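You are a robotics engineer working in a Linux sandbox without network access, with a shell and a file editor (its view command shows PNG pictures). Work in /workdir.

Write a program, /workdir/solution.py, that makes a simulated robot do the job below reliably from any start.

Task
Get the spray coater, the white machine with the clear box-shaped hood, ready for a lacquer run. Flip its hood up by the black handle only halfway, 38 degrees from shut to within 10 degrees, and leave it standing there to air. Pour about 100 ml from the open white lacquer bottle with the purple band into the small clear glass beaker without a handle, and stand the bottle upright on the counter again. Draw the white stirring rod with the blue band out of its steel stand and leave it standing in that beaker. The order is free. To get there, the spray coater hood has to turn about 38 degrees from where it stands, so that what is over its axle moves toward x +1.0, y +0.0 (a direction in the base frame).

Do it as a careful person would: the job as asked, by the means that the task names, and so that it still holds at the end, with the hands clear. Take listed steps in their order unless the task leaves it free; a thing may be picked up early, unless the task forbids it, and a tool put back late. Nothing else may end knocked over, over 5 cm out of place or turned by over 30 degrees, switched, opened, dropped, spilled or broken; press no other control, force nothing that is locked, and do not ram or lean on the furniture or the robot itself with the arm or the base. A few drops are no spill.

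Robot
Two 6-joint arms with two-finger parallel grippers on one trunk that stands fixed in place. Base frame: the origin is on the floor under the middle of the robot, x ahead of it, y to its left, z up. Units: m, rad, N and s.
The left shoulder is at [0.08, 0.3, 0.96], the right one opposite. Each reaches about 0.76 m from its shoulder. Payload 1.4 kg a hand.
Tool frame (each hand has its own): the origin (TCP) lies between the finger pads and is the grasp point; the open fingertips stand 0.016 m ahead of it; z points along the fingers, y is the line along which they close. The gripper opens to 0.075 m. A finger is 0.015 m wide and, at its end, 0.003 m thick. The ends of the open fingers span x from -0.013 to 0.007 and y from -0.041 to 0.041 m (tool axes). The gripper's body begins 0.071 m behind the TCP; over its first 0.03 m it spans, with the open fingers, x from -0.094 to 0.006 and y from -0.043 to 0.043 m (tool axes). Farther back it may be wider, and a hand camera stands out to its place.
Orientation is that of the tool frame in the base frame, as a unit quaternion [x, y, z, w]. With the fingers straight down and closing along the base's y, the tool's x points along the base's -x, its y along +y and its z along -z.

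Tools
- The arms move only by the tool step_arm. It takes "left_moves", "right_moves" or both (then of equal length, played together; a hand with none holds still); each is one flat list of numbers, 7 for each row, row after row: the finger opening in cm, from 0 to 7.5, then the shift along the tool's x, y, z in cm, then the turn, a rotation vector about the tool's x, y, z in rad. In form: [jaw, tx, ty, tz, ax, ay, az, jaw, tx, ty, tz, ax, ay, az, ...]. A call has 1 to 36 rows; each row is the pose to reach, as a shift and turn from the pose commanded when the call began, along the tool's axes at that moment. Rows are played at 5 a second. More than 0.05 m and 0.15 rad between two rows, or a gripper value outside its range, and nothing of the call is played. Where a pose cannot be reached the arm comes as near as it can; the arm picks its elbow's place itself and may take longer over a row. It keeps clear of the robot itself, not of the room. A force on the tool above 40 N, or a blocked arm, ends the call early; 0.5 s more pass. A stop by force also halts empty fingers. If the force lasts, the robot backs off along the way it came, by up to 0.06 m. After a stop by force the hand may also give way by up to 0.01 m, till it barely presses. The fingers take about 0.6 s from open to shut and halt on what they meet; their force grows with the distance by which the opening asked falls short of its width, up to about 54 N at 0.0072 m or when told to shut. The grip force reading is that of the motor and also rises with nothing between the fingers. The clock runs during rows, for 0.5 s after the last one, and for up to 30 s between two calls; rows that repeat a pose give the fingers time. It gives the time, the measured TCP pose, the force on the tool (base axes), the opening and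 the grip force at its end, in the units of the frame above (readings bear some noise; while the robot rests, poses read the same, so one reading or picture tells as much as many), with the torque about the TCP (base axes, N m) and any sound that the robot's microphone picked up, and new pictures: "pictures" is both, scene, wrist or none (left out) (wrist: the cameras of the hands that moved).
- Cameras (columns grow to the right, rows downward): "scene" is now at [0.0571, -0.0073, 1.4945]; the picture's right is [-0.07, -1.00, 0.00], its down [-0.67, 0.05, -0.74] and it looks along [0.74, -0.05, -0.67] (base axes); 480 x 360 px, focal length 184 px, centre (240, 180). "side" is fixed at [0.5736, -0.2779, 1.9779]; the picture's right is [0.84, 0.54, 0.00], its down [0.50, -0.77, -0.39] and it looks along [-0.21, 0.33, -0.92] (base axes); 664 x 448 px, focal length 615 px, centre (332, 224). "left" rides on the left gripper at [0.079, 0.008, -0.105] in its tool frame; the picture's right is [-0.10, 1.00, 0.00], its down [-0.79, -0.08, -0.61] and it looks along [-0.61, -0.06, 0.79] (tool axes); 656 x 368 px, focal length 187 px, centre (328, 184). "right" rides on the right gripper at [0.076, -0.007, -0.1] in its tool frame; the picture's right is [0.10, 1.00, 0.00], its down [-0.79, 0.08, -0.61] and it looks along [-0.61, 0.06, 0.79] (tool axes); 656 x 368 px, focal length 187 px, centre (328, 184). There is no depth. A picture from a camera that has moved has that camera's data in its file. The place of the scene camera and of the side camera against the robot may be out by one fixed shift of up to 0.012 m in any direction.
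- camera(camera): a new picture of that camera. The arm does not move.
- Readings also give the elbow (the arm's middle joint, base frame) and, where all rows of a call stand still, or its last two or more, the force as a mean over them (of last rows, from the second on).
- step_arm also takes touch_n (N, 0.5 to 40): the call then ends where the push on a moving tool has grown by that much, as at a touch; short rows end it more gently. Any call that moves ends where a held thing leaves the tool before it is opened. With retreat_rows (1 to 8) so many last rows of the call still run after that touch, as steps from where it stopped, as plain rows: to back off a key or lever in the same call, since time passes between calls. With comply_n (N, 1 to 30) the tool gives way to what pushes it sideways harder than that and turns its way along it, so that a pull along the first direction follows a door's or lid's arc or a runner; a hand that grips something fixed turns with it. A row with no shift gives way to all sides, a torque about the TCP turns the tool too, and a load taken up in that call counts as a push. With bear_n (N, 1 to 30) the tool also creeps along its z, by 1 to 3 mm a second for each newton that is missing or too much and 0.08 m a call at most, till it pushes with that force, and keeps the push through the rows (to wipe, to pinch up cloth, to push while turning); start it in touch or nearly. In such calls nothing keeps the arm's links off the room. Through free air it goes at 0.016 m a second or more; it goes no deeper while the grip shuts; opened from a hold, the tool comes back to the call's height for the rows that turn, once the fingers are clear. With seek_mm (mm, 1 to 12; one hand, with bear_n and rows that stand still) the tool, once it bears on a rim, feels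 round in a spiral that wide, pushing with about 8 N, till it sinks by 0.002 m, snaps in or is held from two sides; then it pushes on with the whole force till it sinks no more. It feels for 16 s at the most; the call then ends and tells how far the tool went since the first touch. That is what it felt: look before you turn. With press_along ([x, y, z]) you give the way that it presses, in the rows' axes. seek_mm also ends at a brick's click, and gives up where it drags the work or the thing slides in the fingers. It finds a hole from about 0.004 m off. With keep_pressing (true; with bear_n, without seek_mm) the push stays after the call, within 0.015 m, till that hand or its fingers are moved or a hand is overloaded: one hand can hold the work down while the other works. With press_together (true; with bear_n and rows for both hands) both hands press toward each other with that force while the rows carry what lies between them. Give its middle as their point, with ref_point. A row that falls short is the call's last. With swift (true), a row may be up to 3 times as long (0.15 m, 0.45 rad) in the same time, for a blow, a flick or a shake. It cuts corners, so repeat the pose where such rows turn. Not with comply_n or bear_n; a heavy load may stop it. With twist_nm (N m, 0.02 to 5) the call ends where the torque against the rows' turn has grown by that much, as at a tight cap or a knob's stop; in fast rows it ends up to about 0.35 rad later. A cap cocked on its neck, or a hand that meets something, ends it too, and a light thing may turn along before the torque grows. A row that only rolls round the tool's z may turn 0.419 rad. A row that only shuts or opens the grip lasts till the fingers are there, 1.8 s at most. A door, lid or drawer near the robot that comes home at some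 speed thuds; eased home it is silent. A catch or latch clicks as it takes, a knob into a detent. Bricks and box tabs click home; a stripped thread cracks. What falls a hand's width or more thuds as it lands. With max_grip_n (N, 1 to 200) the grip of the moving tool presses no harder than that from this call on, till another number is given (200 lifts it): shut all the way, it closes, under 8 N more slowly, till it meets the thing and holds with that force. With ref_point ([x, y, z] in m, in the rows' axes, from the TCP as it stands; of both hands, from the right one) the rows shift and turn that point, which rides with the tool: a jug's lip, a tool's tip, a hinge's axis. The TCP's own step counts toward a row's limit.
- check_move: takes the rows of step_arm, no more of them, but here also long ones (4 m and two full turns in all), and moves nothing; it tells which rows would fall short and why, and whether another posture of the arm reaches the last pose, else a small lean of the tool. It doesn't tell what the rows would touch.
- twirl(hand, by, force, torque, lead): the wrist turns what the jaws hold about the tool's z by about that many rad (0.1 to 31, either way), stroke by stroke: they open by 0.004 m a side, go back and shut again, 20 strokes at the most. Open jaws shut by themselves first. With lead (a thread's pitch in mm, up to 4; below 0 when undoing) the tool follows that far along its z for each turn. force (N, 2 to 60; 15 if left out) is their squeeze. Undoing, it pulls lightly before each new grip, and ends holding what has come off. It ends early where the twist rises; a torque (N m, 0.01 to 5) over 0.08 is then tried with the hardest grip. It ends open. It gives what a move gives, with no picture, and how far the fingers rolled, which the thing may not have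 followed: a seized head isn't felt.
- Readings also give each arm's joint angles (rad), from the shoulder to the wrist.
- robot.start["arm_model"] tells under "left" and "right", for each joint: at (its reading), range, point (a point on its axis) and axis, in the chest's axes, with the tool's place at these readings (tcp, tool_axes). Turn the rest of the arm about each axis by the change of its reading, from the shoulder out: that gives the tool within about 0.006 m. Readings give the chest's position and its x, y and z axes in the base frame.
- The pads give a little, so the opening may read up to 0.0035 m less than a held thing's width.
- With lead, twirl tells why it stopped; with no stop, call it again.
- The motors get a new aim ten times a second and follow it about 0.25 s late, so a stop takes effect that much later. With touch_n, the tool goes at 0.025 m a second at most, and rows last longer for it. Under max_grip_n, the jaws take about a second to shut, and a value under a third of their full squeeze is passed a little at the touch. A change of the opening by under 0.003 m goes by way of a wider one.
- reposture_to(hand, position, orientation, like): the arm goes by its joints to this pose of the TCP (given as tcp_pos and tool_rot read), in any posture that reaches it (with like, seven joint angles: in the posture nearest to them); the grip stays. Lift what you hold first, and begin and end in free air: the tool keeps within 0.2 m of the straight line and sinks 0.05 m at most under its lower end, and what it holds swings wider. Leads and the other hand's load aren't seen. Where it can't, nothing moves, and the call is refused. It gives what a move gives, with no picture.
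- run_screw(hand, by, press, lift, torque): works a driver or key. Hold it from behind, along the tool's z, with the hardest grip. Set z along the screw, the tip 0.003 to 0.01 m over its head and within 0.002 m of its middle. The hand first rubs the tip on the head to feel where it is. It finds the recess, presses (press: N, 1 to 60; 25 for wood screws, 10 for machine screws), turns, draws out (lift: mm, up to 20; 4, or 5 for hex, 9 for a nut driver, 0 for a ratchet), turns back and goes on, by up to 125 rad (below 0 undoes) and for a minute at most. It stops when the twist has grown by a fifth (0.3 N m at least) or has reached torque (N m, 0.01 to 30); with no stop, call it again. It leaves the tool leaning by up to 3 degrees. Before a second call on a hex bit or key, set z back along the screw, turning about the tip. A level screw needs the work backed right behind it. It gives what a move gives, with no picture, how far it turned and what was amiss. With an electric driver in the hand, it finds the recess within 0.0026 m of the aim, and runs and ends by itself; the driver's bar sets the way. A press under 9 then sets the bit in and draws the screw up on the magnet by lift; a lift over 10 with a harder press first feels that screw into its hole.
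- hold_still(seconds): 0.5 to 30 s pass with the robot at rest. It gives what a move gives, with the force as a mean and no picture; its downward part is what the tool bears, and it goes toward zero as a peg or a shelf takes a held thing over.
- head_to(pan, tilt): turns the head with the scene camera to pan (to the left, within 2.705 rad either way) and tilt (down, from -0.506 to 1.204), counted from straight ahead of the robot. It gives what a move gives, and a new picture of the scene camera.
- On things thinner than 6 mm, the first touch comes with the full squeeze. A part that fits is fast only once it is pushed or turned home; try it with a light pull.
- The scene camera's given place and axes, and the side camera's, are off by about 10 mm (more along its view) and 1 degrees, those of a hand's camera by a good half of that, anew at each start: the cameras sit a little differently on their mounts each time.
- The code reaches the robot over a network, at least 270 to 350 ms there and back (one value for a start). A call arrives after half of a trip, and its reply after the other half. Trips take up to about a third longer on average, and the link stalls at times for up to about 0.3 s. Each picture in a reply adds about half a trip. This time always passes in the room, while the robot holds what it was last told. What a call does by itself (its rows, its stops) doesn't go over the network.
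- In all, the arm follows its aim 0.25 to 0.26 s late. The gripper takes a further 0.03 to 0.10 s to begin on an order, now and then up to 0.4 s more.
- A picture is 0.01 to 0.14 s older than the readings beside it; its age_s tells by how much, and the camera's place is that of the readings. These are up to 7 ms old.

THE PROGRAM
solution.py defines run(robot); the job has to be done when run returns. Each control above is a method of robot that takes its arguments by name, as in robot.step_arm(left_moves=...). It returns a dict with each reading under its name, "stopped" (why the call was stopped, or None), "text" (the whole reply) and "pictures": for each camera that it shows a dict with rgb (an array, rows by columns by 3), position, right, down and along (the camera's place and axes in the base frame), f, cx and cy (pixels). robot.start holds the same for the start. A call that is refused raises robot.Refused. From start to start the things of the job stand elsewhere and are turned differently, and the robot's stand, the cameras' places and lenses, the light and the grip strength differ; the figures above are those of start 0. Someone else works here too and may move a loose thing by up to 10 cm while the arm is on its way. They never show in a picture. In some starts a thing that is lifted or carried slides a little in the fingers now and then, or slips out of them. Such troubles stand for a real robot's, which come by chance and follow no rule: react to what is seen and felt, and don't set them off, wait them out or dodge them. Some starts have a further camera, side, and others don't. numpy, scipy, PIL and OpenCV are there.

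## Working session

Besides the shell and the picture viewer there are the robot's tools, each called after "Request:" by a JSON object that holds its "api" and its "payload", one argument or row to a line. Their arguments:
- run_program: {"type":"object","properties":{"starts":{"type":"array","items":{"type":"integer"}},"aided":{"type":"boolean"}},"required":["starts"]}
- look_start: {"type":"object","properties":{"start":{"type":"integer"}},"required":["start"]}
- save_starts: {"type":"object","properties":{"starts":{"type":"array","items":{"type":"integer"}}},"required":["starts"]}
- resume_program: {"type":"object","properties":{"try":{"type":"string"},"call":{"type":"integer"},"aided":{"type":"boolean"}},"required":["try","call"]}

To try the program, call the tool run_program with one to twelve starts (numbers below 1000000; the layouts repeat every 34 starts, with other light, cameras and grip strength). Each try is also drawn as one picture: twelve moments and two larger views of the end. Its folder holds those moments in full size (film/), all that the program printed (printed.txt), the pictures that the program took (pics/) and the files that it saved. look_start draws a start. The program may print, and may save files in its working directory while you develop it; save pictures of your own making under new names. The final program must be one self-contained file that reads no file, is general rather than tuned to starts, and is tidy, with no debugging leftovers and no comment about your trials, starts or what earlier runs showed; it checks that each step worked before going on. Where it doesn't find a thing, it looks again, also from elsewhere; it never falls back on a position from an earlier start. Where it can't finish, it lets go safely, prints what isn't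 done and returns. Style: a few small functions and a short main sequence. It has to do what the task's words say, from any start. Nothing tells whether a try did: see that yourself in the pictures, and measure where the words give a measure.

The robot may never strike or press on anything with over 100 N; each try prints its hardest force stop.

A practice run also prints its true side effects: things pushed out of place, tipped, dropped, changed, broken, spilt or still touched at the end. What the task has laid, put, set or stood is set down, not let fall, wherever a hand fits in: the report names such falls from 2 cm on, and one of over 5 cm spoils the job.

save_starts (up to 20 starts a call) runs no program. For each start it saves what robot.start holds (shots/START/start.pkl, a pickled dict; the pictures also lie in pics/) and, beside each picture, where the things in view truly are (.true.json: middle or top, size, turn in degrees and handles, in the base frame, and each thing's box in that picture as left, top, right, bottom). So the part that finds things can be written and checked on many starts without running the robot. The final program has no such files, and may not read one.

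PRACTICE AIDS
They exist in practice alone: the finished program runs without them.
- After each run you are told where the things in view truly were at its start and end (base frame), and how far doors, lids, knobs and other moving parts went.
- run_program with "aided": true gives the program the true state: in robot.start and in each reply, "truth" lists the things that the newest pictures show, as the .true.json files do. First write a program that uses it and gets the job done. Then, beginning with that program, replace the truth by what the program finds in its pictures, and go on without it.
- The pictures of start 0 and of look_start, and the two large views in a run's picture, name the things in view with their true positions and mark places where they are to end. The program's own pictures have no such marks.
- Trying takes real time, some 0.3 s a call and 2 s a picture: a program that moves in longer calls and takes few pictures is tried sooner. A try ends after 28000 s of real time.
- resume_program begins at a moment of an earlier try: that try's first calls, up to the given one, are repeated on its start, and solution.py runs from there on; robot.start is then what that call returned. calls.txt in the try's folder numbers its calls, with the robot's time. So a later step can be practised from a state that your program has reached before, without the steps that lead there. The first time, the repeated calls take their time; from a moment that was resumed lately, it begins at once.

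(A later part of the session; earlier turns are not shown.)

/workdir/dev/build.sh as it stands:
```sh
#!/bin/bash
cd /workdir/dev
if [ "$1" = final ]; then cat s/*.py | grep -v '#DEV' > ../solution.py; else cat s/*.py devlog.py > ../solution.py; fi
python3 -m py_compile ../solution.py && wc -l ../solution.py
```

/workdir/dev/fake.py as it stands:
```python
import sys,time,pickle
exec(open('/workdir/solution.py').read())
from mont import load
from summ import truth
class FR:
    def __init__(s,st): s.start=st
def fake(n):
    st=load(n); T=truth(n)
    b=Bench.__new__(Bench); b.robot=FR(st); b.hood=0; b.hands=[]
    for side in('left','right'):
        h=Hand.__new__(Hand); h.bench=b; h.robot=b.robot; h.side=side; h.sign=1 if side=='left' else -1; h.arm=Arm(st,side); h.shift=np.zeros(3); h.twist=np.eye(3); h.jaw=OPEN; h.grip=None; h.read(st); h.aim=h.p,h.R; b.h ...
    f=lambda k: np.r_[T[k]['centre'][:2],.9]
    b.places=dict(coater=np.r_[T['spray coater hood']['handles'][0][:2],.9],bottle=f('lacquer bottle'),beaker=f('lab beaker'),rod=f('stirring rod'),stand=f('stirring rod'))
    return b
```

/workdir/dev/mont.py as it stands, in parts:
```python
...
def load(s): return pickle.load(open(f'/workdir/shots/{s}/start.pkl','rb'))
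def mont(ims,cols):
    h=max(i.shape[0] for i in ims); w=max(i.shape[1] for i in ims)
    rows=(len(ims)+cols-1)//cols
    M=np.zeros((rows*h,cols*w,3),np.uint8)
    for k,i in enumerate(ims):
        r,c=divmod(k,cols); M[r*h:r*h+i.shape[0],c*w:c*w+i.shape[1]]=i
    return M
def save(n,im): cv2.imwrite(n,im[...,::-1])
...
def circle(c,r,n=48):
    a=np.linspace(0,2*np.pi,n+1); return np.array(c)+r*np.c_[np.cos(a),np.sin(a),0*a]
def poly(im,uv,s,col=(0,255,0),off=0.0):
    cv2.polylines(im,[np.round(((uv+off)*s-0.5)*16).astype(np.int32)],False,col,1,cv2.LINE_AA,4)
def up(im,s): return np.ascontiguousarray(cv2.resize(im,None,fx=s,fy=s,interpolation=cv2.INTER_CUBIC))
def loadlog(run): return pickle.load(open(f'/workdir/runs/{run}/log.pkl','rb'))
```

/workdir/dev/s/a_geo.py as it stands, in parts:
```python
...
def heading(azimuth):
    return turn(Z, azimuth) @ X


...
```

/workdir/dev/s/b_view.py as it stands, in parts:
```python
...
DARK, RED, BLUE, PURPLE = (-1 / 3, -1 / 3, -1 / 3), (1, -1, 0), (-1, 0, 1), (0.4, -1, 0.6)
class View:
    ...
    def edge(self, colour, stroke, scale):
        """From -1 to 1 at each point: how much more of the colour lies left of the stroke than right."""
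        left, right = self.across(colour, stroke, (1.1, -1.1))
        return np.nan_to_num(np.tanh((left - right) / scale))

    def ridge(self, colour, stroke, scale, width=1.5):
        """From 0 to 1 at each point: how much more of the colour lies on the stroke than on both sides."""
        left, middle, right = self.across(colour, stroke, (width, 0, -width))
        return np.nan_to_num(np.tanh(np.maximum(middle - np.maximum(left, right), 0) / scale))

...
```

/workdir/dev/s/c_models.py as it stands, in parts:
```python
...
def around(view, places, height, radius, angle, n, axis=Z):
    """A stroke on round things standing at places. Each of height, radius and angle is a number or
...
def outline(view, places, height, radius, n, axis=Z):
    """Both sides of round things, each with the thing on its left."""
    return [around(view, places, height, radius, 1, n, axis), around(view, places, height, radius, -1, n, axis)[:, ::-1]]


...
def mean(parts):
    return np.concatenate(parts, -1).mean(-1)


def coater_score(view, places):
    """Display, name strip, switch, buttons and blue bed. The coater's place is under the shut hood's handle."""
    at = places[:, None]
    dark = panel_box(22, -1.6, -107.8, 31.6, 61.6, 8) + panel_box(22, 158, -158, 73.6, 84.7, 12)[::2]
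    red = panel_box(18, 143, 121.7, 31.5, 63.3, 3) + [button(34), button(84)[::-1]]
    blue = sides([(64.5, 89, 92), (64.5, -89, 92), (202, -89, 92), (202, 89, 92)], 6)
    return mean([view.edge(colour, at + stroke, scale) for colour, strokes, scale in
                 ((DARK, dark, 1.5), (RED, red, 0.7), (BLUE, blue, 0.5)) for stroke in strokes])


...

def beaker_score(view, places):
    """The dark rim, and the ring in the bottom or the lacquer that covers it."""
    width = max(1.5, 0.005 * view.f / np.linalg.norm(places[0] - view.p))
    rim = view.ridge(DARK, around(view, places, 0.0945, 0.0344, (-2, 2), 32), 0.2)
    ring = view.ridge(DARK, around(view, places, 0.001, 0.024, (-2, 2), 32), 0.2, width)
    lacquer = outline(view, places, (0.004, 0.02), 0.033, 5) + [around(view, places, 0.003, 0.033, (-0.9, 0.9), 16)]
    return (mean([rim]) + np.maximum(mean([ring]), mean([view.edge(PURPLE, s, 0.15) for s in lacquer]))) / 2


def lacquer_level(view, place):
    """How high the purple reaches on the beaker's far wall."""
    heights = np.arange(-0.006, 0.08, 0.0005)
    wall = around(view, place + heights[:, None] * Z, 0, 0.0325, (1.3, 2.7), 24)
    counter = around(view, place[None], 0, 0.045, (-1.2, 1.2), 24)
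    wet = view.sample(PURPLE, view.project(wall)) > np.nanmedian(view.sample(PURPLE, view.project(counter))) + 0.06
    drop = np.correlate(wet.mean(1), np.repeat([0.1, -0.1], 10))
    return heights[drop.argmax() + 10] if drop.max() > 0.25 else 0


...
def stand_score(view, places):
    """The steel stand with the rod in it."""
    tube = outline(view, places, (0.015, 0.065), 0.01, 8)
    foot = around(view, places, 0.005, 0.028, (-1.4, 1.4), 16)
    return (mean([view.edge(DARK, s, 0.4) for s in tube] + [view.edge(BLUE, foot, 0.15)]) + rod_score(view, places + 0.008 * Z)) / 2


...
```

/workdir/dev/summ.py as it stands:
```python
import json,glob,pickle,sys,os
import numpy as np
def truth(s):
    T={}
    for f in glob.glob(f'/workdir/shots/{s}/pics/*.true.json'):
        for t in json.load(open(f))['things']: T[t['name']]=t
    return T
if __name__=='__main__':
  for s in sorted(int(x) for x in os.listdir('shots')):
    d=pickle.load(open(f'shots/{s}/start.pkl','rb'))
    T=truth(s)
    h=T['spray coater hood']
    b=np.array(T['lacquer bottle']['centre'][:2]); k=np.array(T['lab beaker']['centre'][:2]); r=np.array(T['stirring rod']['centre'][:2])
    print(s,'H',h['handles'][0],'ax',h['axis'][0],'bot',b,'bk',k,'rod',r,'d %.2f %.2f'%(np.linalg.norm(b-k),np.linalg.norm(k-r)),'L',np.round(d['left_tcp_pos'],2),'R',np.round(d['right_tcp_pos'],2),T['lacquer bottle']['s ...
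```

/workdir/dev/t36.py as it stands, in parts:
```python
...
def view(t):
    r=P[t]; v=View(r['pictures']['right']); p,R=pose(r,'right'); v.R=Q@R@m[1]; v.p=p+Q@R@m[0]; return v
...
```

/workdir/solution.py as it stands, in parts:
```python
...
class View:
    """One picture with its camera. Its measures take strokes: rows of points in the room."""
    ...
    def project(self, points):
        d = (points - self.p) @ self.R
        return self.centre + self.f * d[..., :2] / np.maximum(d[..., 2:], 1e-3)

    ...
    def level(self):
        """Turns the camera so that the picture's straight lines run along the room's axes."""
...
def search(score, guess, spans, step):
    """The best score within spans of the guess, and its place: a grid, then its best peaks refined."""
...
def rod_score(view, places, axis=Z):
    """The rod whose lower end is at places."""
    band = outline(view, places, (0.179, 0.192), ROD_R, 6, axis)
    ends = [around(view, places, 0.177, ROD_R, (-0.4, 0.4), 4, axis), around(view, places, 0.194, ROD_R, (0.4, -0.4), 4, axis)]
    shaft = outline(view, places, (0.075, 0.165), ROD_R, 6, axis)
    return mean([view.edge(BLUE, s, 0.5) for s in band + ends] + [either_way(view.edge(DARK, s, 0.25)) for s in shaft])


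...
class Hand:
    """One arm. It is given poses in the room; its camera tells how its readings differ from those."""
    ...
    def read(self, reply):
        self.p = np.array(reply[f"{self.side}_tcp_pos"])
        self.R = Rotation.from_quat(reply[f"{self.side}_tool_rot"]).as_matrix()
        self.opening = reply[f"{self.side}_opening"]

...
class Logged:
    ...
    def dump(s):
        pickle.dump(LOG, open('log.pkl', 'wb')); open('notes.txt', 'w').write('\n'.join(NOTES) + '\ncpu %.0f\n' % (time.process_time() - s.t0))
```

```bash
cd /workdir/dev; cat > t52.py <<'E'
# collects close views of the beaker with the camera as believed and the beaker's best place
import pickle,re
exec(open('/workdir/solution.py').read())
from mont import *
from fake import FR
out=[]
for run in ['009_start0','016_start1','016_start13','016_start16','016_start2','016_start5','016_start7']:
    L=loadlog(run); st=L[0][1]
    class B: robot=FR(st)
    hands={s:Hand(B,s) for s in('left','right')}
    for i,(w,r) in enumerate(L):
        if not(('pour/look' in w or 'dip_rod/look' in w) and r.get('pictures')): continue
        side,pic=list(r['pictures'].items())[0]; h=hands[side]; h.read(r)
        T={t['name']:t for t in r['truth']}
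        if 'lab beaker' not in T: continue
        v=View(pic); v.R=h.R@h.camera[1]; Q=v.level(); v.p=h.p+Q@h.R@h.camera[0]
        tilt=T.get('lacquer bottle',{}).get('tilt',0)
        tb=np.r_[T['lab beaker']['centre'][:2],.9]
        s,pl=search(partial(beaker_score,v),tb,[0.021]*3,0.003)
        out.append(dict(run=run,i=i,rgb=v.rgb,f=v.f,c=v.centre,p=v.p,R=v.R,truth=tb,place=pl,score=s,tilt=tilt,dip='dip' in w))
        print(run,i,tilt,round(float(s),2),1000*(pl-tb),round(1000*np.linalg.norm(v.p-tb)))
pickle.dump(out,open('/tmp/close.pkl','wb'))
E
time python3 t52.py | awk 'NR%2==1' | head -80
```

```text
009_start0 41 44 0.53 [ 5.4 -4.3  3. ] 221
009_start0 45 55 0.44 [ 0.9 -8.1  6. ] 243
009_start0 49 63 0.43 [ 8.6 -5.2  1.1] 248
009_start0 53 68 0.43 [ 9.  -5.8  1.3] 251
009_start0 57 73 0.47 [ 5.6 -7.5  3.9] 259
009_start0 61 78 0.42 [ 8.6 -6.8  2.6] 263
009_start0 65 83 0.43 [ 6.  -6.   0.6] 267
009_start0 69 66 0.42 [ 2.5 -3.9  3. ] 242
016_start1 38 49 0.41 [8.8 5.5 0.2] 221
016_start1 49 45 0.41 [11.8  6.2 -1.3] 207
016_start1 53 54 0.4 [7.5 6.2 0.8] 221
016_start1 64 44 0.27 [20.1 14.2  0. ] 165
016_start1 100 44 0.44 [14.1  6.8 -2.8] 216
016_start1 104 55 0.42 [6.  3.7 1.5] 219
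016_start1 108 63 0.33 [ 8.6  6.  -1.3] 224
016_start1 112 68 0.33 [ 7.1  4.9 -0.4] 229
016_start1 116 66 0.33 [ 8.2  7.7 -1.9] 227
016_start1 127 50 0.46 [13.5  7.9 -3.4] 212
016_start1 131 59 0.36 [ 9.4  6.  -1. ] 218
016_start1 135 64 0.36 [ 8.6  6.  -1.5] 227
016_start1 139 70 0.34 [ 7.7  5.2 -0.2] 234
016_start1 150 44 0.46 [13.5  6.8 -2.2] 212
016_start1 154 55 0.35 [6.2 4.5 1.5] 214
016_start1 158 62 0.36 [ 9.6  6.4 -1.9] 223
016_start1 169 49 0.44 [8.8 5.2 0. ] 218
016_start1 173 60 0.33 [16.2  8.6 -6.2] 222
016_start1 177 65 0.36 [ 9.   6.  -1.7] 227
016_start1 181 69 0.34 [ 7.7  4.9 -0.4] 232
016_start1 185 66 0.37 [3.  4.9 1.5] 230
016_start1 216 50 0.41 [13.9  5.8 -1.3] 214
016_start1 220 60 0.34 [ 9.4  4.9 -0.2] 223
016_start1 224 65 0.38 [10.9  5.2 -0.9] 233
016_start1 228 70 0.36 [8.4 4.5 0.8] 235
016_start1 232 75 0.38 [12.5  5.4 -2.4] 240
016_start1 236 80 0.32 [8.2 3.8 0.4] 254
016_start1 240 82 0.38 [11.6  5.8 -3.8] 259
016_start1 244 65 0.42 [0.9 4.3 3.8] 229
016_start13 22 46 0.46 [12.   0.  -5.1] 213
016_start13 26 56 0.39 [12.   1.5 -4.9] 211
016_start13 30 62 0.44 [16.5  4.5 -8.2] 219
016_start13 34 67 0.42 [16.3  3.9 -7.7] 218
016_start13 38 73 0.46 [18.4  5.  -9.2] 218
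016_start13 42 77 0.36 [16.9  5.4 -8.2] 231
016_start13 46 82 0.37 [15.5  3.4 -6.4] 244
016_start13 50 65 0.35 [10.3  3.8 -5.6] 224
016_start16 36 48 0.44 [ 1.1  1.5 12.4] 249
016_start16 40 55 0.43 [2.1 2.6 9.7] 240
016_start16 44 63 0.47 [1.1 1.9 9.2] 246
016_start16 48 68 0.47 [-0.9  0.8 10.5] 248
016_start16 52 73 0.49 [-1.3  0.4 10.6] 259
016_start16 56 78 0.37 [6.8 8.3 4.9] 265
016_start16 60 82 0.39 [2.4 1.9 6. ] 274
016_start16 64 66 0.37 [-3.6 -3.4 13.3] 247
016_start2 36 47 0.35 [13.  -0.2 -2.5] 216
016_start2 40 55 0.39 [13.7  0.2 -3. ] 225
016_start2 44 63 0.4 [12.8  0.4 -2.6] 228
016_start2 48 68 0.44 [12.5  0.  -2.1] 231
016_start2 52 73 0.45 [13.1  0.  -2. ] 237
016_start2 56 77 0.39 [17.3  0.6 -3.7] 243
016_start2 60 82 0.39 [14.7  0.4 -2.6] 244
016_start2 64 82 0.36 [11.8  0.  -2.4] 244
016_start2 92 0 0.44 [ 8.3  4.7 -9.4] 310
016_start5 38 50 0.66 [ 0.2  7.3 11.1] 245
016_start5 42 60 0.55 [-3.2  6.2 11.6] 253
016_start5 46 65 0.56 [ 2.1 11.3  7.9] 256
016_start5 50 70 0.54 [-4.5  6.2 11.8] 262
016_start5 54 75 0.6 [-3.   8.3 10.7] 267
016_start5 58 81 0.41 [-0.6 10.5 16.3] 272
016_start5 62 82 0.43 [-4.5  8.3  9.7] 268
016_start5 90 0 0.57 [0.2 0.  3.6] 308
real	0m46.339s
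user	0m56.828s
sys	0m1.483s
```

```bash
cd /workdir/dev; cat > t53.py <<'E'
import pickle,sys
exec(open('/workdir/solution.py').read())
from mont import *
D=pickle.load(open('/tmp/close.pkl','rb'))
def mk(d):
    v=View.__new__(View); v.rgb,v.f,v.centre,v.p,v.R,v.channels=d['rgb'],d['f'],d['c'],d['p'],d['R'],{}; return v
if __name__=='__main__':
    ims=[]
    for run,i in [('016_start1',36),('016_start1',112),('016_start2',36),('016_start5',38),('016_start13',22),('016_start16',40)]:
        d=[d for d in D if d['run']==run and d['i']==i][0]; v=mk(d)
        c=v.project(d['place']+0.045*Z).round().astype(int); S=3
        im=up(v.rgb,S)
        pad=cv2.copyMakeBorder(im,400,400,400,400,cv2.BORDER_CONSTANT)
        cr=pad[400+c[1]*S-230:400+c[1]*S+230,400+c[0]*S-260:400+c[0]*S+260]
        ims.append(np.ascontiguousarray(cr[::-1,::-1]))
    save('/tmp/a.png',mont(ims,3))
E
python3 t53.py
```

```text
(no output)
```

View /tmp/a.png

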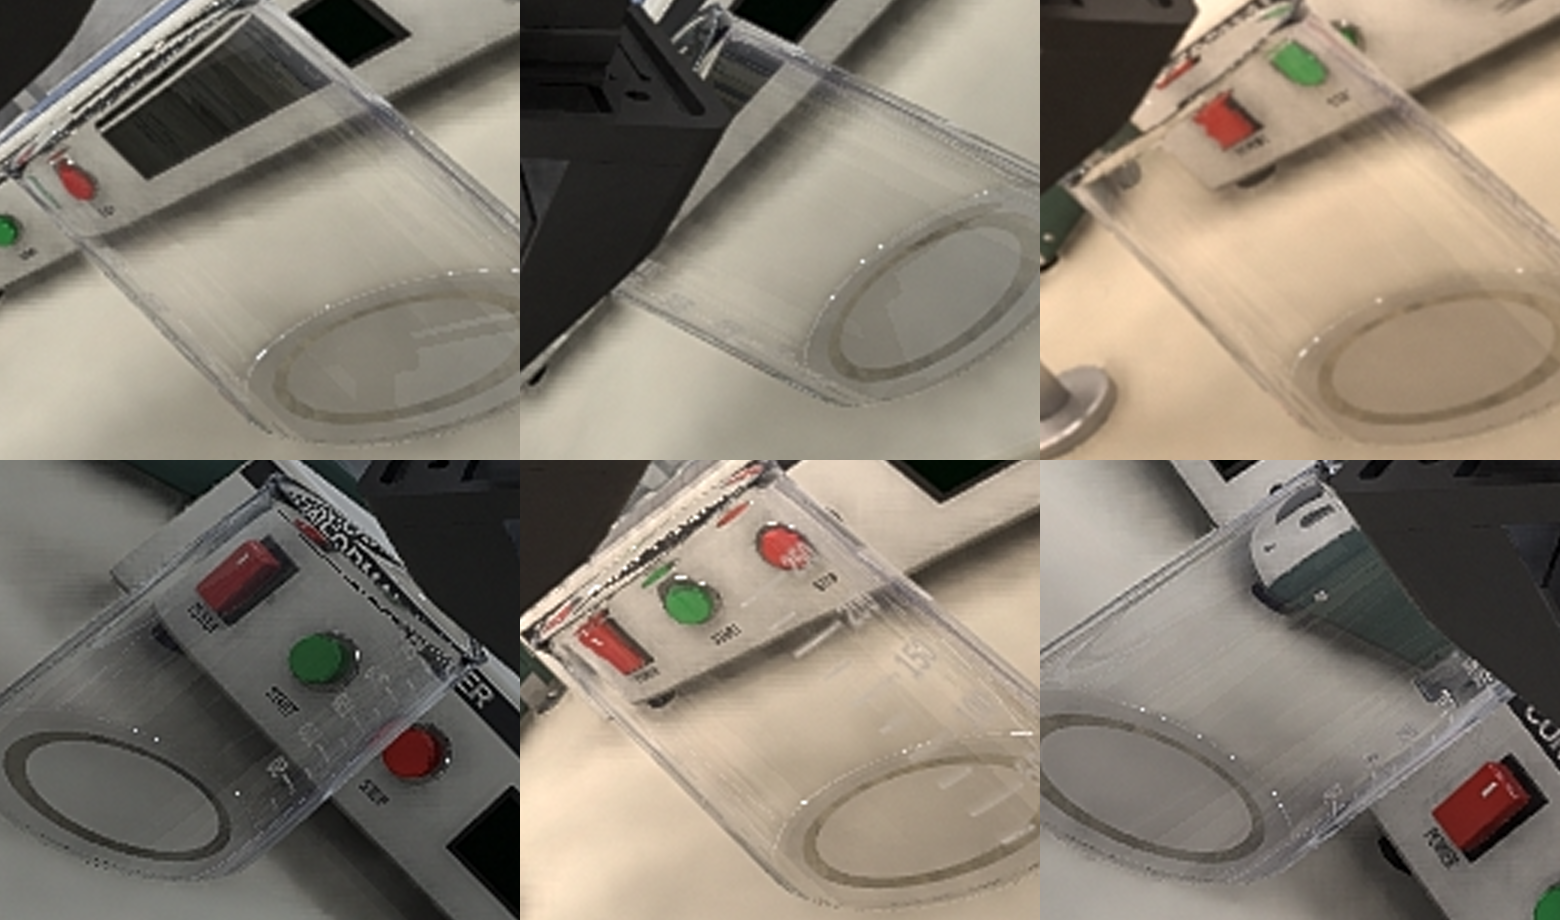

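```bash
cd /workdir/dev; cat > t54.py <<'E'
from t53 import *
def parts(view,places):
    width = max(1.5, 0.005 * view.f / np.linalg.norm(places[0] - view.p))
    P={}
    P['rim']=mean([view.ridge(DARK, around(view, places, 0.0945, 0.0344, (-2, 2), 32), 0.2)])
    ring=around(view, places, 0.001, 0.024, (-2, 2), 32)
    P['ring']=mean([view.ridge(DARK, ring, 0.2, width)])
    P['ring8']=mean([view.ridge(DARK, ring, 0.07, width*0.8)])
    for r in (0.031,0.032,0.033,0.034):
        P['wallb%d'%(r*1000)]=mean([view.ridge(BLUE,s,0.04,width) for s in outline(view,places,(0.01,0.07),r,12)])
    for r in (0.033,0.0335,0.034,0.0345,0.035):
        P['walle%d'%(r*10000)]=mean([np.abs(view.edge(DARK,s,0.15)) for s in outline(view,places,(0.01,0.07),r,12)])
    return P
def ringonly(v,pl):
    width = max(1.5, 0.004 * v.f / np.linalg.norm(pl[0] - v.p))
    return mean([v.ridge(DARK, around(v, pl, 0.001, 0.024, (-2, 2), 32), 0.1, width)])
if __name__=='__main__':
  import collections
  A=collections.defaultdict(list)
  for d in D:
    if d['tilt']>72 or d['i'] in(64,72) and d['run'][-2:]=='t1' or d['i']>235: continue
    v=mk(d); s,pl=search(partial(ringonly,v),d['place'],[0.015]*3,0.002)
    P=parts(v,pl[None])
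    if d['i']%4==0 or d['dip']: print(d['run'],d['i'],d['tilt'],round(float(s),2),1000*(pl-d['truth']),' '.join('%.2f'%x[0] for x in P.values()))
    for k in P: A[k].append(P[k][0])
  for k in A: print(k,np.percentile(A[k],[0,10,50,100]).round(2).tolist())
E
time python3 t54.py
```

```text
016_start1 36 45 0.66 [11.   5.6 -1.1] 0.17 0.45 0.75 0.05 0.13 0.34 0.24 0.49 0.52 0.55 0.52 0.80
016_start1 40 55 0.69 [ 9.9  6.  -1.3] 0.14 0.48 0.78 0.06 0.17 0.31 0.27 0.40 0.58 0.61 0.67 0.80
016_start1 100 44 0.69 [13.   6.2 -2.3] 0.26 0.51 0.77 0.07 0.10 0.13 0.36 0.70 0.56 0.54 0.66 0.58
016_start1 104 55 0.68 [10.5  5.4 -1.2] 0.17 0.52 0.76 0.02 0.10 0.35 0.26 0.52 0.53 0.57 0.61 0.82
016_start1 108 63 0.73 [ 9.7  5.6 -1.6] 0.09 0.56 0.79 0.03 0.13 0.33 0.21 0.60 0.56 0.56 0.58 0.82
016_start1 112 68 0.7 [11.4  7.  -3.8] 0.02 0.54 0.78 0.04 0.07 0.24 0.32 0.60 0.40 0.65 0.70 0.59
016_start1 116 66 0.72 [12.4  9.1 -5. ] 0.01 0.54 0.80 0.02 0.07 0.09 0.31 0.56 0.50 0.29 0.76 0.67
016_start1 152 50 0.58 [11.9  6.4 -2.7] 0.28 0.42 0.66 0.05 0.08 0.13 0.33 0.63 0.44 0.58 0.65 0.71
016_start1 156 60 0.7 [13.2  7.3 -4. ] 0.08 0.56 0.78 0.03 0.09 0.14 0.37 0.62 0.53 0.47 0.74 0.68
016_start1 216 50 0.69 [16.8  6.2 -3.2] 0.00 0.50 0.77 0.01 0.04 0.18 0.30 0.50 0.53 0.59 0.45 0.78
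016_start1 220 60 0.71 [14.6  6.  -3.4] 0.02 0.50 0.79 0.01 0.09 0.22 0.30 0.41 0.60 0.50 0.77 0.80
016_start1 224 65 0.77 [15.1  6.2 -4.3] 0.08 0.59 0.84 0.02 0.06 0.22 0.27 0.39 0.61 0.64 0.79 0.84
016_start1 228 70 0.75 [13.4  5.7 -3. ] 0.02 0.60 0.81 0.03 0.18 0.31 0.24 0.70 0.58 0.70 0.86 0.66
016_start13 24 50 0.72 [ 20.8   5.4 -11.4] 0.03 0.57 0.81 0.03 0.17 0.07 0.17 0.52 0.49 0.51 0.60 0.76
016_start13 28 60 0.76 [14.4  2.6 -6.6] 0.11 0.64 0.81 0.17 0.27 0.41 0.11 0.60 0.64 0.64 0.67 0.73
016_start13 32 65 0.76 [ 18.2   4.6 -10.1] 0.01 0.62 0.81 0.15 0.11 0.12 0.25 0.60 0.44 0.71 0.76 0.72
016_start13 36 70 0.8 [ 18.6   5.3 -10.1] 0.01 0.66 0.84 0.10 0.06 0.09 0.21 0.65 0.50 0.71 0.80 0.74
016_start13 102 0 0.38 [-16.   -4.9  23.5] 0.13 0.31 0.42 0.09 0.06 0.02 0.00 0.58 0.53 0.48 0.40 0.23
016_start16 36 48 0.87 [ 2.3  2.3 11.6] 0.10 0.75 0.91 0.25 0.36 0.24 0.16 0.46 0.53 0.66 0.66 0.80
016_start16 40 55 0.84 [ 2.   2.4 10. ] 0.08 0.76 0.87 0.36 0.36 0.16 0.16 0.32 0.65 0.59 0.79 0.87
016_start16 44 63 0.85 [1.5 2.5 8.9] 0.10 0.79 0.88 0.32 0.37 0.20 0.18 0.42 0.57 0.79 0.64 0.86
016_start16 48 68 0.86 [0.4 2.1 9.4] 0.08 0.79 0.90 0.25 0.31 0.15 0.13 0.54 0.45 0.74 0.70 0.83
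016_start16 64 66 0.45 [-11.2 -13.5  20. ] 0.05 0.36 0.49 0.06 0.02 0.08 0.05 0.47 0.54 0.57 0.33 0.25
016_start16 90 0 0.48 [13.4  1.5 19.3] 0.10 0.34 0.52 0.10 0.07 0.44 0.46 0.78 0.74 0.57 0.72 0.85
016_start2 36 47 0.71 [16.2  0.8 -4.6] 0.07 0.56 0.79 0.07 0.15 0.24 0.17 0.42 0.31 0.50 0.62 0.73
016_start2 40 55 0.71 [15.5  0.8 -4.5] 0.03 0.57 0.78 0.10 0.27 0.22 0.07 0.43 0.32 0.52 0.74 0.76
016_start2 44 63 0.79 [15.3  1.3 -4.6] 0.04 0.64 0.85 0.09 0.21 0.23 0.17 0.35 0.36 0.57 0.73 0.75
016_start2 48 68 0.81 [15.5  1.  -4.3] 0.05 0.68 0.87 0.08 0.10 0.16 0.14 0.29 0.37 0.56 0.73 0.73
016_start2 92 0 0.36 [ 21.    1.7 -26. ] 0.01 0.30 0.40 0.17 0.21 0.18 0.09 0.39 0.34 0.40 0.51 0.64
016_start5 36 46 0.99 [ 1.5  5.9 10.8] 0.24 0.95 1.00 0.27 0.21 0.27 0.18 0.57 0.69 0.73 0.73 0.80
016_start5 40 55 0.92 [-1.   6.8 10.7] 0.13 0.91 0.93 0.22 0.23 0.23 0.18 0.46 0.72 0.71 0.86 0.80
016_start5 44 62 0.95 [-2.3  6.5 10.1] 0.14 0.96 0.96 0.23 0.19 0.13 0.21 0.69 0.68 0.68 0.78 0.60
016_start5 48 69 0.95 [-3.   6.6 10.9] 0.11 0.96 0.96 0.20 0.13 0.14 0.17 0.67 0.69 0.63 0.72 0.58
016_start5 64 66 0.51 [-29.4  -8.7  29.5] 0.05 0.41 0.55 0.00 0.01 0.01 0.03 0.18 0.17 0.18 0.19 0.15
016_start5 90 0 0.45 [19.2  1.1  7.5] 0.17 0.37 0.51 0.12 0.19 0.18 0.07 0.60 0.61 0.71 0.78 0.76
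016_start7 40 0 0.82 [ 6.  -0.5 -0.8] 0.31 0.78 0.83 0.22 0.40 0.30 0.23 0.39 0.62 0.78 0.75 0.66
rim [0.0, 0.01, 0.08, 0.39]
ring [0.24, 0.42, 0.56, 0.96]
ring8 [0.4, 0.66, 0.8, 1.0]
wallb31 [0.0, 0.02, 0.06, 0.36]
wallb32 [0.01, 0.06, 0.12, 0.47]
wallb33 [0.0, 0.08, 0.2, 0.46]
wallb34 [0.0, 0.09, 0.25, 0.46]
walle330 [0.18, 0.38, 0.56, 0.8]
walle335 [0.17, 0.33, 0.53, 0.79]
walle340 [0.1, 0.42, 0.61, 0.8]
walle345 [0.09, 0.54, 0.69, 0.86]
walle350 [0.09, 0.58, 0.7, 0.87]
real	0m8.550s
user	0m7.911s
sys	0m0.610s
```

```bash
cd /workdir/dev; cat > t55.py <<'E'
from t53 import *
from summ import truth
def ringr(v,r,pl):
    width = max(1.5, 0.004 * v.f / np.linalg.norm(pl[0] - v.p))
    return mean([v.ridge(DARK, around(v, pl, 0.001, r, (-2, 2), 48), 0.2, width)])
for d in D:
    if not (d['tilt']<52 and (not d['dip'] or d['run'][-2:]=='t7')) or d['i'] in (64,72) and d['run'][-2:]=='t1': continue
    n=int(d['run'].split('start')[1]); co=np.r_[truth(n)['spray coater hood']['handles'][0][:2],.9]
    v=mk(d); s,pc=search(partial(coater_score,v),co,[0.03]*3,0.003); v.p=v.p+co-pc
    res=[]
    for r in (0.022,0.023,0.024):
        s2,pl=search(partial(ringr,v,r),d['truth'],[0.02]*3,0.002)
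        res.append('%.2f %s'%(s2,1000*(pl-d['truth'])))
    print(d['run'],d['i'],d['tilt'],'coater %.2f'%s,' | '.join(res))
E
time python3 t55.py
```

```text
009_start0 41 44 coater 0.28 0.60 [-9.  -7.1  7.8] | 0.59 [-1.  -3.5  3.1] | 0.58 [ 7.1  0.1 -1.5]
009_start0 43 50 coater 0.33 0.64 [-6.1 -5.1  7.1] | 0.63 [-0.9 -2.5  4. ] | 0.62 [ 9.4  2.3 -3.1]
016_start1 36 45 coater 0.38 0.43 [-10.8  -3.9   6.9] | 0.42 [-3.4 -1.   2.5] | 0.41 [ 4.2  2.  -2.1]
016_start1 38 49 coater 0.33 0.44 [-12.1  -3.6   7.4] | 0.43 [-4.1 -0.5  2.5] | 0.43 [ 3.6  2.5 -2.2]
016_start1 49 45 coater 0.38 0.46 [-9.2 -2.5  6.7] | 0.45 [-2.3  0.2  2.5] | 0.44 [ 5.7  3.2 -2.4]
016_start1 51 49 coater 0.37 0.40 [-11.9  -3.9   8.4] | 0.39 [-4.  -0.9  3.6] | 0.38 [ 4.6  2.3 -1.6]
016_start1 100 44 coater 0.37 0.48 [-7.9 -3.5  6. ] | 0.47 [-0.3 -0.5  1.3] | 0.46 [ 7.3  2.5 -3.5]
016_start1 102 50 coater 0.33 0.47 [-8.3 -3.5  6.8] | 0.46 [-1.2 -0.7  2.2] | 0.45 [ 6.6  2.4 -2.9]
016_start1 125 44 coater 0.39 0.49 [-9.7 -3.7  6.5] | 0.48 [-2.2 -0.9  1.7] | 0.47 [ 5.5  2.1 -3.2]
016_start1 127 50 coater 0.29 0.50 [-7.4 -2.8  5.5] | 0.50 [-0.   0.1  0.8] | 0.49 [ 7.7  3.1 -4.1]
016_start1 150 44 coater 0.36 0.47 [-9.5 -3.4  6.9] | 0.46 [-1.3 -0.4  1.9] | 0.45 [ 6.5  2.6 -2.9]
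016_start1 152 50 coater 0.33 0.41 [-8.1 -3.2  6.2] | 0.41 [-1.  -0.4  1.8] | 0.39 [ 7.5  2.9 -3.6]
016_start1 167 44 coater 0.35 0.47 [-8.4 -3.1  6.2] | 0.46 [-1.5 -0.5  2. ] | 0.45 [ 5.7  2.2 -2.5]
016_start1 169 49 coater 0.39 0.54 [-7.9 -3.4  6.4] | 0.53 [ 0.4 -0.1  1.1] | 0.52 [ 8.   2.9 -3.8]
016_start1 214 45 coater 0.41 0.43 [-10.4  -2.    6.9] | 0.42 [-1.   0.5  1.6] | 0.42 [ 7.   2.5 -2.9]
016_start1 216 50 coater 0.30 0.47 [-0.3  3.5  5. ] | 0.46 [8.1 5.5 0.2] | 0.45 [16.2  7.5 -4.5]
016_start13 22 46 coater 0.23 0.63 [-24.4  -9.7   9.2] | 0.63 [-17.7  -7.2   5. ] | 0.63 [-10.   -4.2   0.2]
016_start13 24 50 coater 0.22 0.55 [-6.5 -7.6  8.9] | 0.55 [ 2.4 -3.6  2.4] | 0.54 [ 7.5 -1.9 -1.1]
016_start16 36 48 coater 0.22 0.72 [-8.6 -9.2  9.4] | 0.71 [0.9 0.3 2.1] | 0.70 [ 6.9  5.7 -2.2]
016_start16 38 51 coater 0.24 0.70 [-7.6 -8.   8.9] | 0.69 [-1.3 -1.9  3.5] | 0.67 [ 4.7  3.9 -1.7]
016_start2 36 47 coater 0.21 0.52 [-19.4  -5.5   9.1] | 0.51 [-12.5  -2.8   4.6] | 0.50 [-3.7  0.9 -1.4]
016_start2 38 50 coater 0.22 0.55 [-7.2 -3.   7.6] | 0.53 [0.5 0.3 2.4] | 0.52 [ 8.2  3.5 -2.7]
016_start5 36 46 coater 0.27 0.95 [-16.2  -8.    8.6] | 0.94 [-10.8  -5.    5.4] | 0.94 [-3.5 -0.5  1.2]
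016_start5 38 50 coater 0.26 0.90 [-16.2  -8.6  10.7] | 0.88 [-7.9 -3.4  4.9] | 0.88 [ 0.   1.6 -0.5]
016_start7 40 0 coater 0.54 0.77 [-17.9  -0.3  13.5] | 0.77 [-9.  -0.3  6.5] | 0.76 [ 1.2 -0.4 -1.9]
real	0m12.038s
user	0m11.546s
sys	0m1.006s
```

```bash
cd /workdir/dev; cat > t56.py <<'E'
from t53 import *
import collections
def base(view,places,scale):
    width = max(1.5, 0.004 * view.f / np.linalg.norm(places[0] - view.p))
    ring = view.ridge(DARK, around(view, places, 0.001, 0.0235, (-2, 2), 32), scale, width)
    lacquer = outline(view, places, (0.004, 0.02), 0.033, 5) + [around(view, places, 0.003, 0.033, (-0.9, 0.9), 16)]
    return np.maximum(mean([ring]), mean([view.edge(PURPLE, s, 0.15) for s in lacquer]))
def walls(view,places): return mean([np.abs(view.edge(DARK,s,0.15)) for s in outline(view,places,(0.005,0.065),0.0343,12)])
def walls2(view,places): 
    a=[np.abs(view.edge(DARK,s,0.15)).mean(-1) for s in outline(view,places,(0.005,0.065),0.0343,12)]
    return np.minimum(*a)
S={'old':beaker_score,'base':lambda v,p:base(v,p,0.1),'b+w':lambda v,p:(2*base(v,p,0.1)+walls(v,p))/3,'b*w':lambda v,p:np.sqrt(np.maximum(base(v,p,0.1),0)*walls2(v,p))}
A=collections.defaultdict(list); rng=np.random.default_rng(0)
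for d in D[::2]:
    if d['i'] in(64,72) and d['run'][-2:]=='t1': continue
    v=mk(d); line_=[]
    for k,f in S.items():
        s,pl=search(partial(f,v),d['place'],[0.015]*3,0.003)
        fs=[]
        for a in (0,90,180,270):
            g=d['place']+0.075*heading(a+20)
            s2,p2=search(partial(f,v),g,[0.021]*3,0.003); fs.append(s2)
        kind='dip' if d['dip'] else 'wet' if d['tilt']>74 or 'back' in d or (d['tilt']>60 and base(v,pl[None],0.1)[0]>0 and lacquer_level(v,d['place'])>0.003) else 'dry'
        A[k,kind].append((s,max(fs),np.linalg.norm(pl-d['place'])*1000))
for k in sorted(A): 
    a=np.array(A[k]); print(k,len(a),'true',np.percentile(a[:,0],[0,10,50]).round(2).tolist(),'false',np.percentile(a[:,1],[50,90,100]).round(2).tolist(),'moved',np.percentile(a[:,2],[50,100]).round(0).tolist())
E
time python3 t56.py
```

```text
('b*w', 'dip') 2 true [0.64, 0.64, 0.67] false [0.38, 0.46, 0.48] moved [5.0, 9.0]
('b*w', 'dry') 48 true [0.67, 0.71, 0.74] false [0.31, 0.39, 0.45] moved [2.0, 13.0]
('b*w', 'wet') 19 true [0.59, 0.62, 0.67] false [0.32, 0.49, 0.49] moved [3.0, 12.0]
('b+w', 'dip') 2 true [0.61, 0.62, 0.65] false [0.41, 0.45, 0.47] moved [2.0, 2.0]
('b+w', 'dry') 48 true [0.66, 0.71, 0.76] false [0.34, 0.4, 0.52] moved [2.0, 10.0]
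('b+w', 'wet') 19 true [0.57, 0.6, 0.69] false [0.37, 0.48, 0.49] moved [4.0, 16.0]
('base', 'dip') 2 true [0.48, 0.5, 0.57] false [0.26, 0.33, 0.34] moved [2.0, 3.0]
('base', 'dry') 48 true [0.63, 0.69, 0.76] false [0.26, 0.57, 0.59] moved [3.0, 9.0]
('base', 'wet') 19 true [0.5, 0.55, 0.67] false [0.32, 0.44, 0.62] moved [5.0, 23.0]
('old', 'dip') 2 true [0.44, 0.45, 0.5] false [0.26, 0.34, 0.36] moved [0.0, 0.0]
('old', 'dry') 48 true [0.33, 0.34, 0.42] false [0.2, 0.32, 0.36] moved [0.0, 9.0]
('old', 'wet') 19 true [0.33, 0.36, 0.39] false [0.19, 0.24, 0.45] moved [0.0, 5.0]
real	2m12.209s
user	2m11.984s
sys	0m0.388s
```

```bash
cd /workdir/dev; cat > t57.py <<'E'
exec(open('/workdir/solution.py').read())
from mont import *
L=loadlog('016_start1'); ims=[]
for i,fp in((44,(.5118,.0298,.9)),(59,(.5004,.0287,.9)),(67,(.5678,.0705,.9))):
    w,r=L[i]; v=View(r['pictures']['scene']); v.level()
    co=np.array([.595,.07,.9]); s,pc=search(partial(coater_score,v),co,[.04]*3,.003); v.p=v.p+co-pc
    S=4; im=up(v.rgb,S)
    for c,col in((np.array(fp),(255,0,0)),(np.array([.453,-.017,.9]),(0,255,0))):
        for z,rr in((0,.024),(.095,.034)): poly(im,v.project(circle(c+z*Z,rr)),S,col,0.5)
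    c=v.project(np.array([.5,0,.95])).round().astype(int)*S
    ims.append(im[c[1]-250:c[1]+250,c[0]-250:c[0]+250])
save('/tmp/a.png',mont(ims,3))
E
python3 t57.py
```

```text
(no output)
```

View /tmp/a.png

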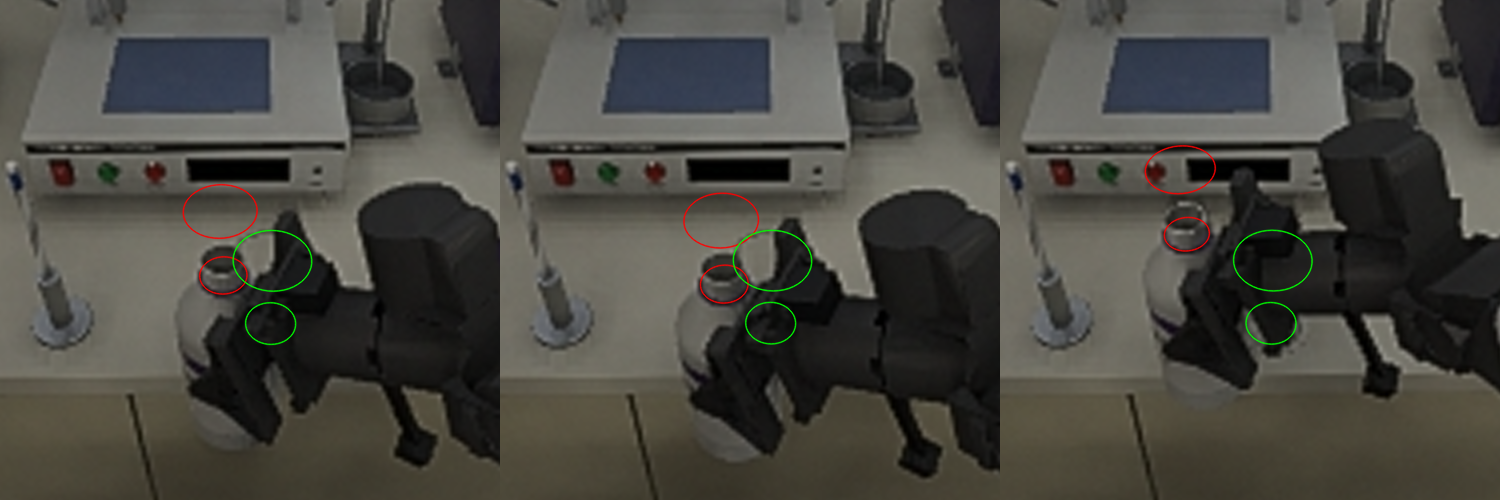

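```bash
cd /workdir/dev; cat > t58.py <<'E'
exec(open('/workdir/solution.py').read())
from mont import *
from summ import truth
import collections,glob
def bparts(view,places):
    width = max(1.5, 0.005 * view.f / np.linalg.norm(places[0] - view.p))
    rim = view.ridge(DARK, around(view, places, 0.0945, 0.0344, (-2, 2), 32), 0.2)
    ring = view.ridge(DARK, around(view, places, 0.001, 0.0235, (-2, 2), 32), 0.2, width)
    lacquer = outline(view, places, (0.004, 0.02), 0.033, 5) + [around(view, places, 0.003, 0.033, (-0.9, 0.9), 16)]
    return mean([rim]), np.maximum(mean([ring]), mean([view.edge(PURPLE, s, 0.15) for s in lacquer]))
def sparts(view,places):
    tube = outline(view, places, (0.015, 0.065), 0.01, 8)
    foot = around(view, places, 0.005, 0.028, (-1.4, 1.4), 16)
    return np.maximum(0,mean([view.edge(DARK, s, 0.4) for s in tube] + [view.edge(BLUE, foot, 0.15)])), np.maximum(0,rod_score(view, places + 0.008 * Z))
A=collections.defaultdict(list)
for p in sorted(glob.glob('../runs/0[01][06]_*/log.pkl')):
    run=p.split('/')[-2]; L=loadlog(run); seen=set()
    for i,(w,r) in enumerate(L):
        if i==0 or 'scene' not in (r.get('pictures') or {}) or 'unfold' in w: continue
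        T={t['name']:t for t in r['truth']}
        if not all(k in T for k in('lab beaker','spray coater hood','lacquer bottle','stirring rod')) or T['lacquer bottle']['foot_top_z'][0]>.903: continue
        key=(T['stirring rod']['tilt']>5, round(T['lacquer bottle']['centre'][0],3),T['spray coater hood']['now']>10)
        if key in seen: continue
        seen.add(key)
        co=np.r_[T['spray coater hood']['pivot'][:2],.9]-(.317,0,0)
        v=View(r['pictures']['scene']); v.level(); s,pc=search(partial(coater_score,v),co,[.036]*3,.003); v.p=v.p+co-pc
        line_=[run,i,key[0]]
        for nm,parts,tn in(('bk',bparts,'lab beaker'),('rod',sparts,'stirring rod stand')):
            if tn not in T: continue
            tb=np.r_[T[tn]['centre'][:2],.9]
            for k,f in (('ar',lambda pl:sum(parts(v,pl))/2),('ge',lambda pl:np.sqrt(np.prod(parts(v,pl),0)))):
                s,pl=search(f,tb,(.012,.012,0),.003)
                s2,p2=search(lambda pl:f(pl)*(np.linalg.norm(pl-tb,axis=1)>.04),co*(1,0,1)-.08*X,(.13,.45,0),.004)
                A[nm,k,key[0]].append((s,s2)); line_.append('%s%s %.2f/%.2f'%(nm,k,s,s2))
        if key[0]: print(*line_)
for k in sorted(A):
    a=np.array(A[k]); print(k,len(a),'true',np.percentile(a[:,0],[0,10,50,100]).round(2).tolist(),'false',np.percentile(a[:,1],[50,90,100]).round(2).tolist())
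E
time python3 t58.py
```

```text
016_start1 282 True bkar 0.64/0.22 bkge 0.64/0.21 rodar 0.41/0.24 rodge 0.26/0.21
016_start13 114 True bkar 0.53/0.20 bkge 0.53/0.19 rodar 0.37/0.27 rodge 0.19/0.27
016_start16 102 True bkar 0.59/0.33 bkge 0.59/0.27 rodar 0.43/0.28 rodge 0.24/0.27
016_start2 104 True bkar 0.64/0.30 bkge 0.63/0.22 rodar 0.38/0.26 rodge 0.21/0.26
016_start5 102 True bkar 0.57/0.30 bkge 0.55/0.26 rodar 0.40/0.27 rodge 0.24/0.25
016_start7 52 True bkar 0.63/0.21 bkge 0.60/0.19 rodar 0.39/0.20 rodge 0.22/0.19
('bk', 'ar', False) 32 true [0.45, 0.51, 0.67, 0.87] false [0.28, 0.33, 0.33]
('bk', 'ar', True) 6 true [0.53, 0.55, 0.61, 0.64] false [0.26, 0.31, 0.33]
('bk', 'ge', False) 32 true [0.4, 0.5, 0.64, 0.87] false [0.24, 0.27, 0.29]
('bk', 'ge', True) 6 true [0.53, 0.54, 0.59, 0.64] false [0.22, 0.26, 0.27]
('rod', 'ar', False) 32 true [0.52, 0.59, 0.64, 0.73] false [0.24, 0.26, 0.3]
('rod', 'ar', True) 6 true [0.37, 0.37, 0.4, 0.43] false [0.27, 0.27, 0.28]
('rod', 'ge', False) 32 true [0.49, 0.58, 0.64, 0.73] false [0.23, 0.26, 0.27]
('rod', 'ge', True) 6 true [0.19, 0.2, 0.23, 0.26] false [0.26, 0.27, 0.27]
real	1m3.630s
user	1m6.615s
sys	0m0.474s
```

```bash
cd /workdir/dev; cp -r s s_016; python3 - <<'E'
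import re
p='s/c_models.py'; t=open(p).read()
a=t.index('def beaker_score'); b=t.index('def lacquer_level')
t=t[:a]+'''def beaker_base(view, places, scale):
    """The ring in the beaker's bottom, or the lacquer that covers it."""
    width = max(1.5, 0.0045 * view.f / np.linalg.norm(places[0] - view.p))
    ring = view.ridge(DARK, around(view, places, 0.001, 0.0235, (-2, 2), 32), scale, width)
    lacquer = outline(view, places, (0.004, 0.02), 0.033, 5) + [around(view, places, 0.003, 0.033, (-0.9, 0.9), 16)]
    return np.maximum(mean([ring]), mean([view.edge(PURPLE, s, 0.15) for s in lacquer]))


def beaker_score(view, places):
    """From above, the rim shows as a dark ring."""
    rim = view.ridge(DARK, around(view, places, 0.0945, 0.0344, (-2, 2), 32), 0.2)
    return both(mean([rim]), beaker_base(view, places, 0.2))


def near_beaker_score(view, places):
    """From close by, the walls show."""
    walls = [mean([np.abs(view.edge(DARK, s, 0.15))]) for s in outline(view, places, (0.005, 0.065), 0.0343, 12)]
    return both(np.minimum(*walls), beaker_base(view, places, 0.1))


'''+t[b:]
t=t.replace('''def coater_score(''','''def both(a, b):
    return np.sqrt(np.maximum(a, 0) * np.maximum(b, 0))


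def coater_score(''')
t=t.replace('''    return (mean([view.edge(DARK, s, 0.4) for s in tube] + [view.edge(BLUE, foot, 0.15)]) + rod_score(view, places + 0.008 * Z)) / 2
''','''    stand = mean([view.edge(DARK, s, 0.4) for s in tube] + [view.edge(BLUE, foot, 0.15)])
    return both(stand, rod_score(view, places + 0.008 * Z))
''')
open(p,'w').write(t)
E
./build.sh; cat > t59.py <<'E'
exec(open('/workdir/solution.py').read())
from mont import *
from fake import FR
import glob
for p in sorted(glob.glob('../runs/016_*/log.pkl'))+['../runs/009_start0/log.pkl']:
    run=p.split('/')[-2]; L=loadlog(run); st=L[0][1]
    class B: robot=FR(st)
    hands={s:Hand(B,s) for s in('left','right')}; out=[]
    for i,(w,r) in enumerate(L):
        if not(('stand_rod/take/look' in w or 'dip_rod/look' in w) and r.get('pictures')): continue
        side,pic=list(r['pictures'].items())[0]; h=hands[side]; h.read(r)
        T={t['name']:t for t in r['truth']}
        v=View(pic); v.R=h.R@h.camera[1]; Q=v.level(); v.p=h.p+Q@h.R@h.camera[0]
        nm,fs=('lab beaker',(near_beaker_score,beaker_score)) if 'dip' in w else ('stirring rod stand',(stand_score,))
        if nm not in T: continue
        tb=np.r_[T[nm]['centre'][:2],.9]
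        for f in fs:
            s,pl=search(partial(f,v),tb,[0.03]*3,0.003)
            s2=max(search(partial(f,v),tb+0.085*heading(a),[0.03]*3,0.003)[0] for a in(45,135,225,315))
            out.append('%s %.2f/%.2f %s'%(f.__name__[:5],s,s2,1000*(pl-tb)))
    print(run,' | '.join(out))
E
time python3 t59.py
```

```text
899 ../solution.py
016_start1 stand 0.61/0.29 [ 4.7 -8.4 15. ] | stand 0.46/0.20 [ 4.1 -8.8 15.2] | near_ 0.71/0.54 [ -2.8 -16.7  10.1] | beake 0.42/0.24 [ -6.1 -15.2  13.1]
016_start13 stand 0.67/0.13 [ 4.7  1.9 14.8] | stand 0.42/0.15 [ 4.9  1.1 15.9] | near_ 0.77/0.31 [ 0.2 -7.5 14. ] | beake 0.50/0.23 [-0.4 -7.1 14.4]
016_start16 stand 0.66/0.18 [8.6 2.1 8.1] | stand 0.43/0.23 [1.9 0.6 9.6] | near_ 0.74/0.44 [3.7 0.  9. ] | beake 0.55/0.24 [ 1.9 -0.4 11. ]
016_start2 stand 0.46/0.33 [10.2 -6.  -9.8] | stand 0.39/0.29 [ 8.6 -6.6 -7.5] | near_ 0.63/0.37 [ 8.1  4.7 -9.4] | beake 0.44/0.19 [ 8.3  4.7 -9.4]
016_start5 stand 0.70/0.23 [ 6.1 -5.3  2.8] | stand 0.54/0.24 [ 4.1 -2.1  4.3] | near_ 0.71/0.49 [ 5.8  0.  -1.1] | beake 0.57/0.29 [0.2 0.  3.6]
016_start7 stand 0.54/0.22 [12.6 -0.8 -4.5] | stand 0.46/0.22 [11.6 -2.1 -3.5] | near_ 0.74/0.41 [ 7.9 -0.6 -2.3] | beake 0.66/0.20 [ 3.  -0.6  1.7]
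009_start0 stand 0.37/0.27 [13.1 -8.3 -9.4] | stand 0.35/0.23 [ 8.  -2.8 -9.9]
real	0m34.632s
user	0m35.450s
sys	0m1.290s
```

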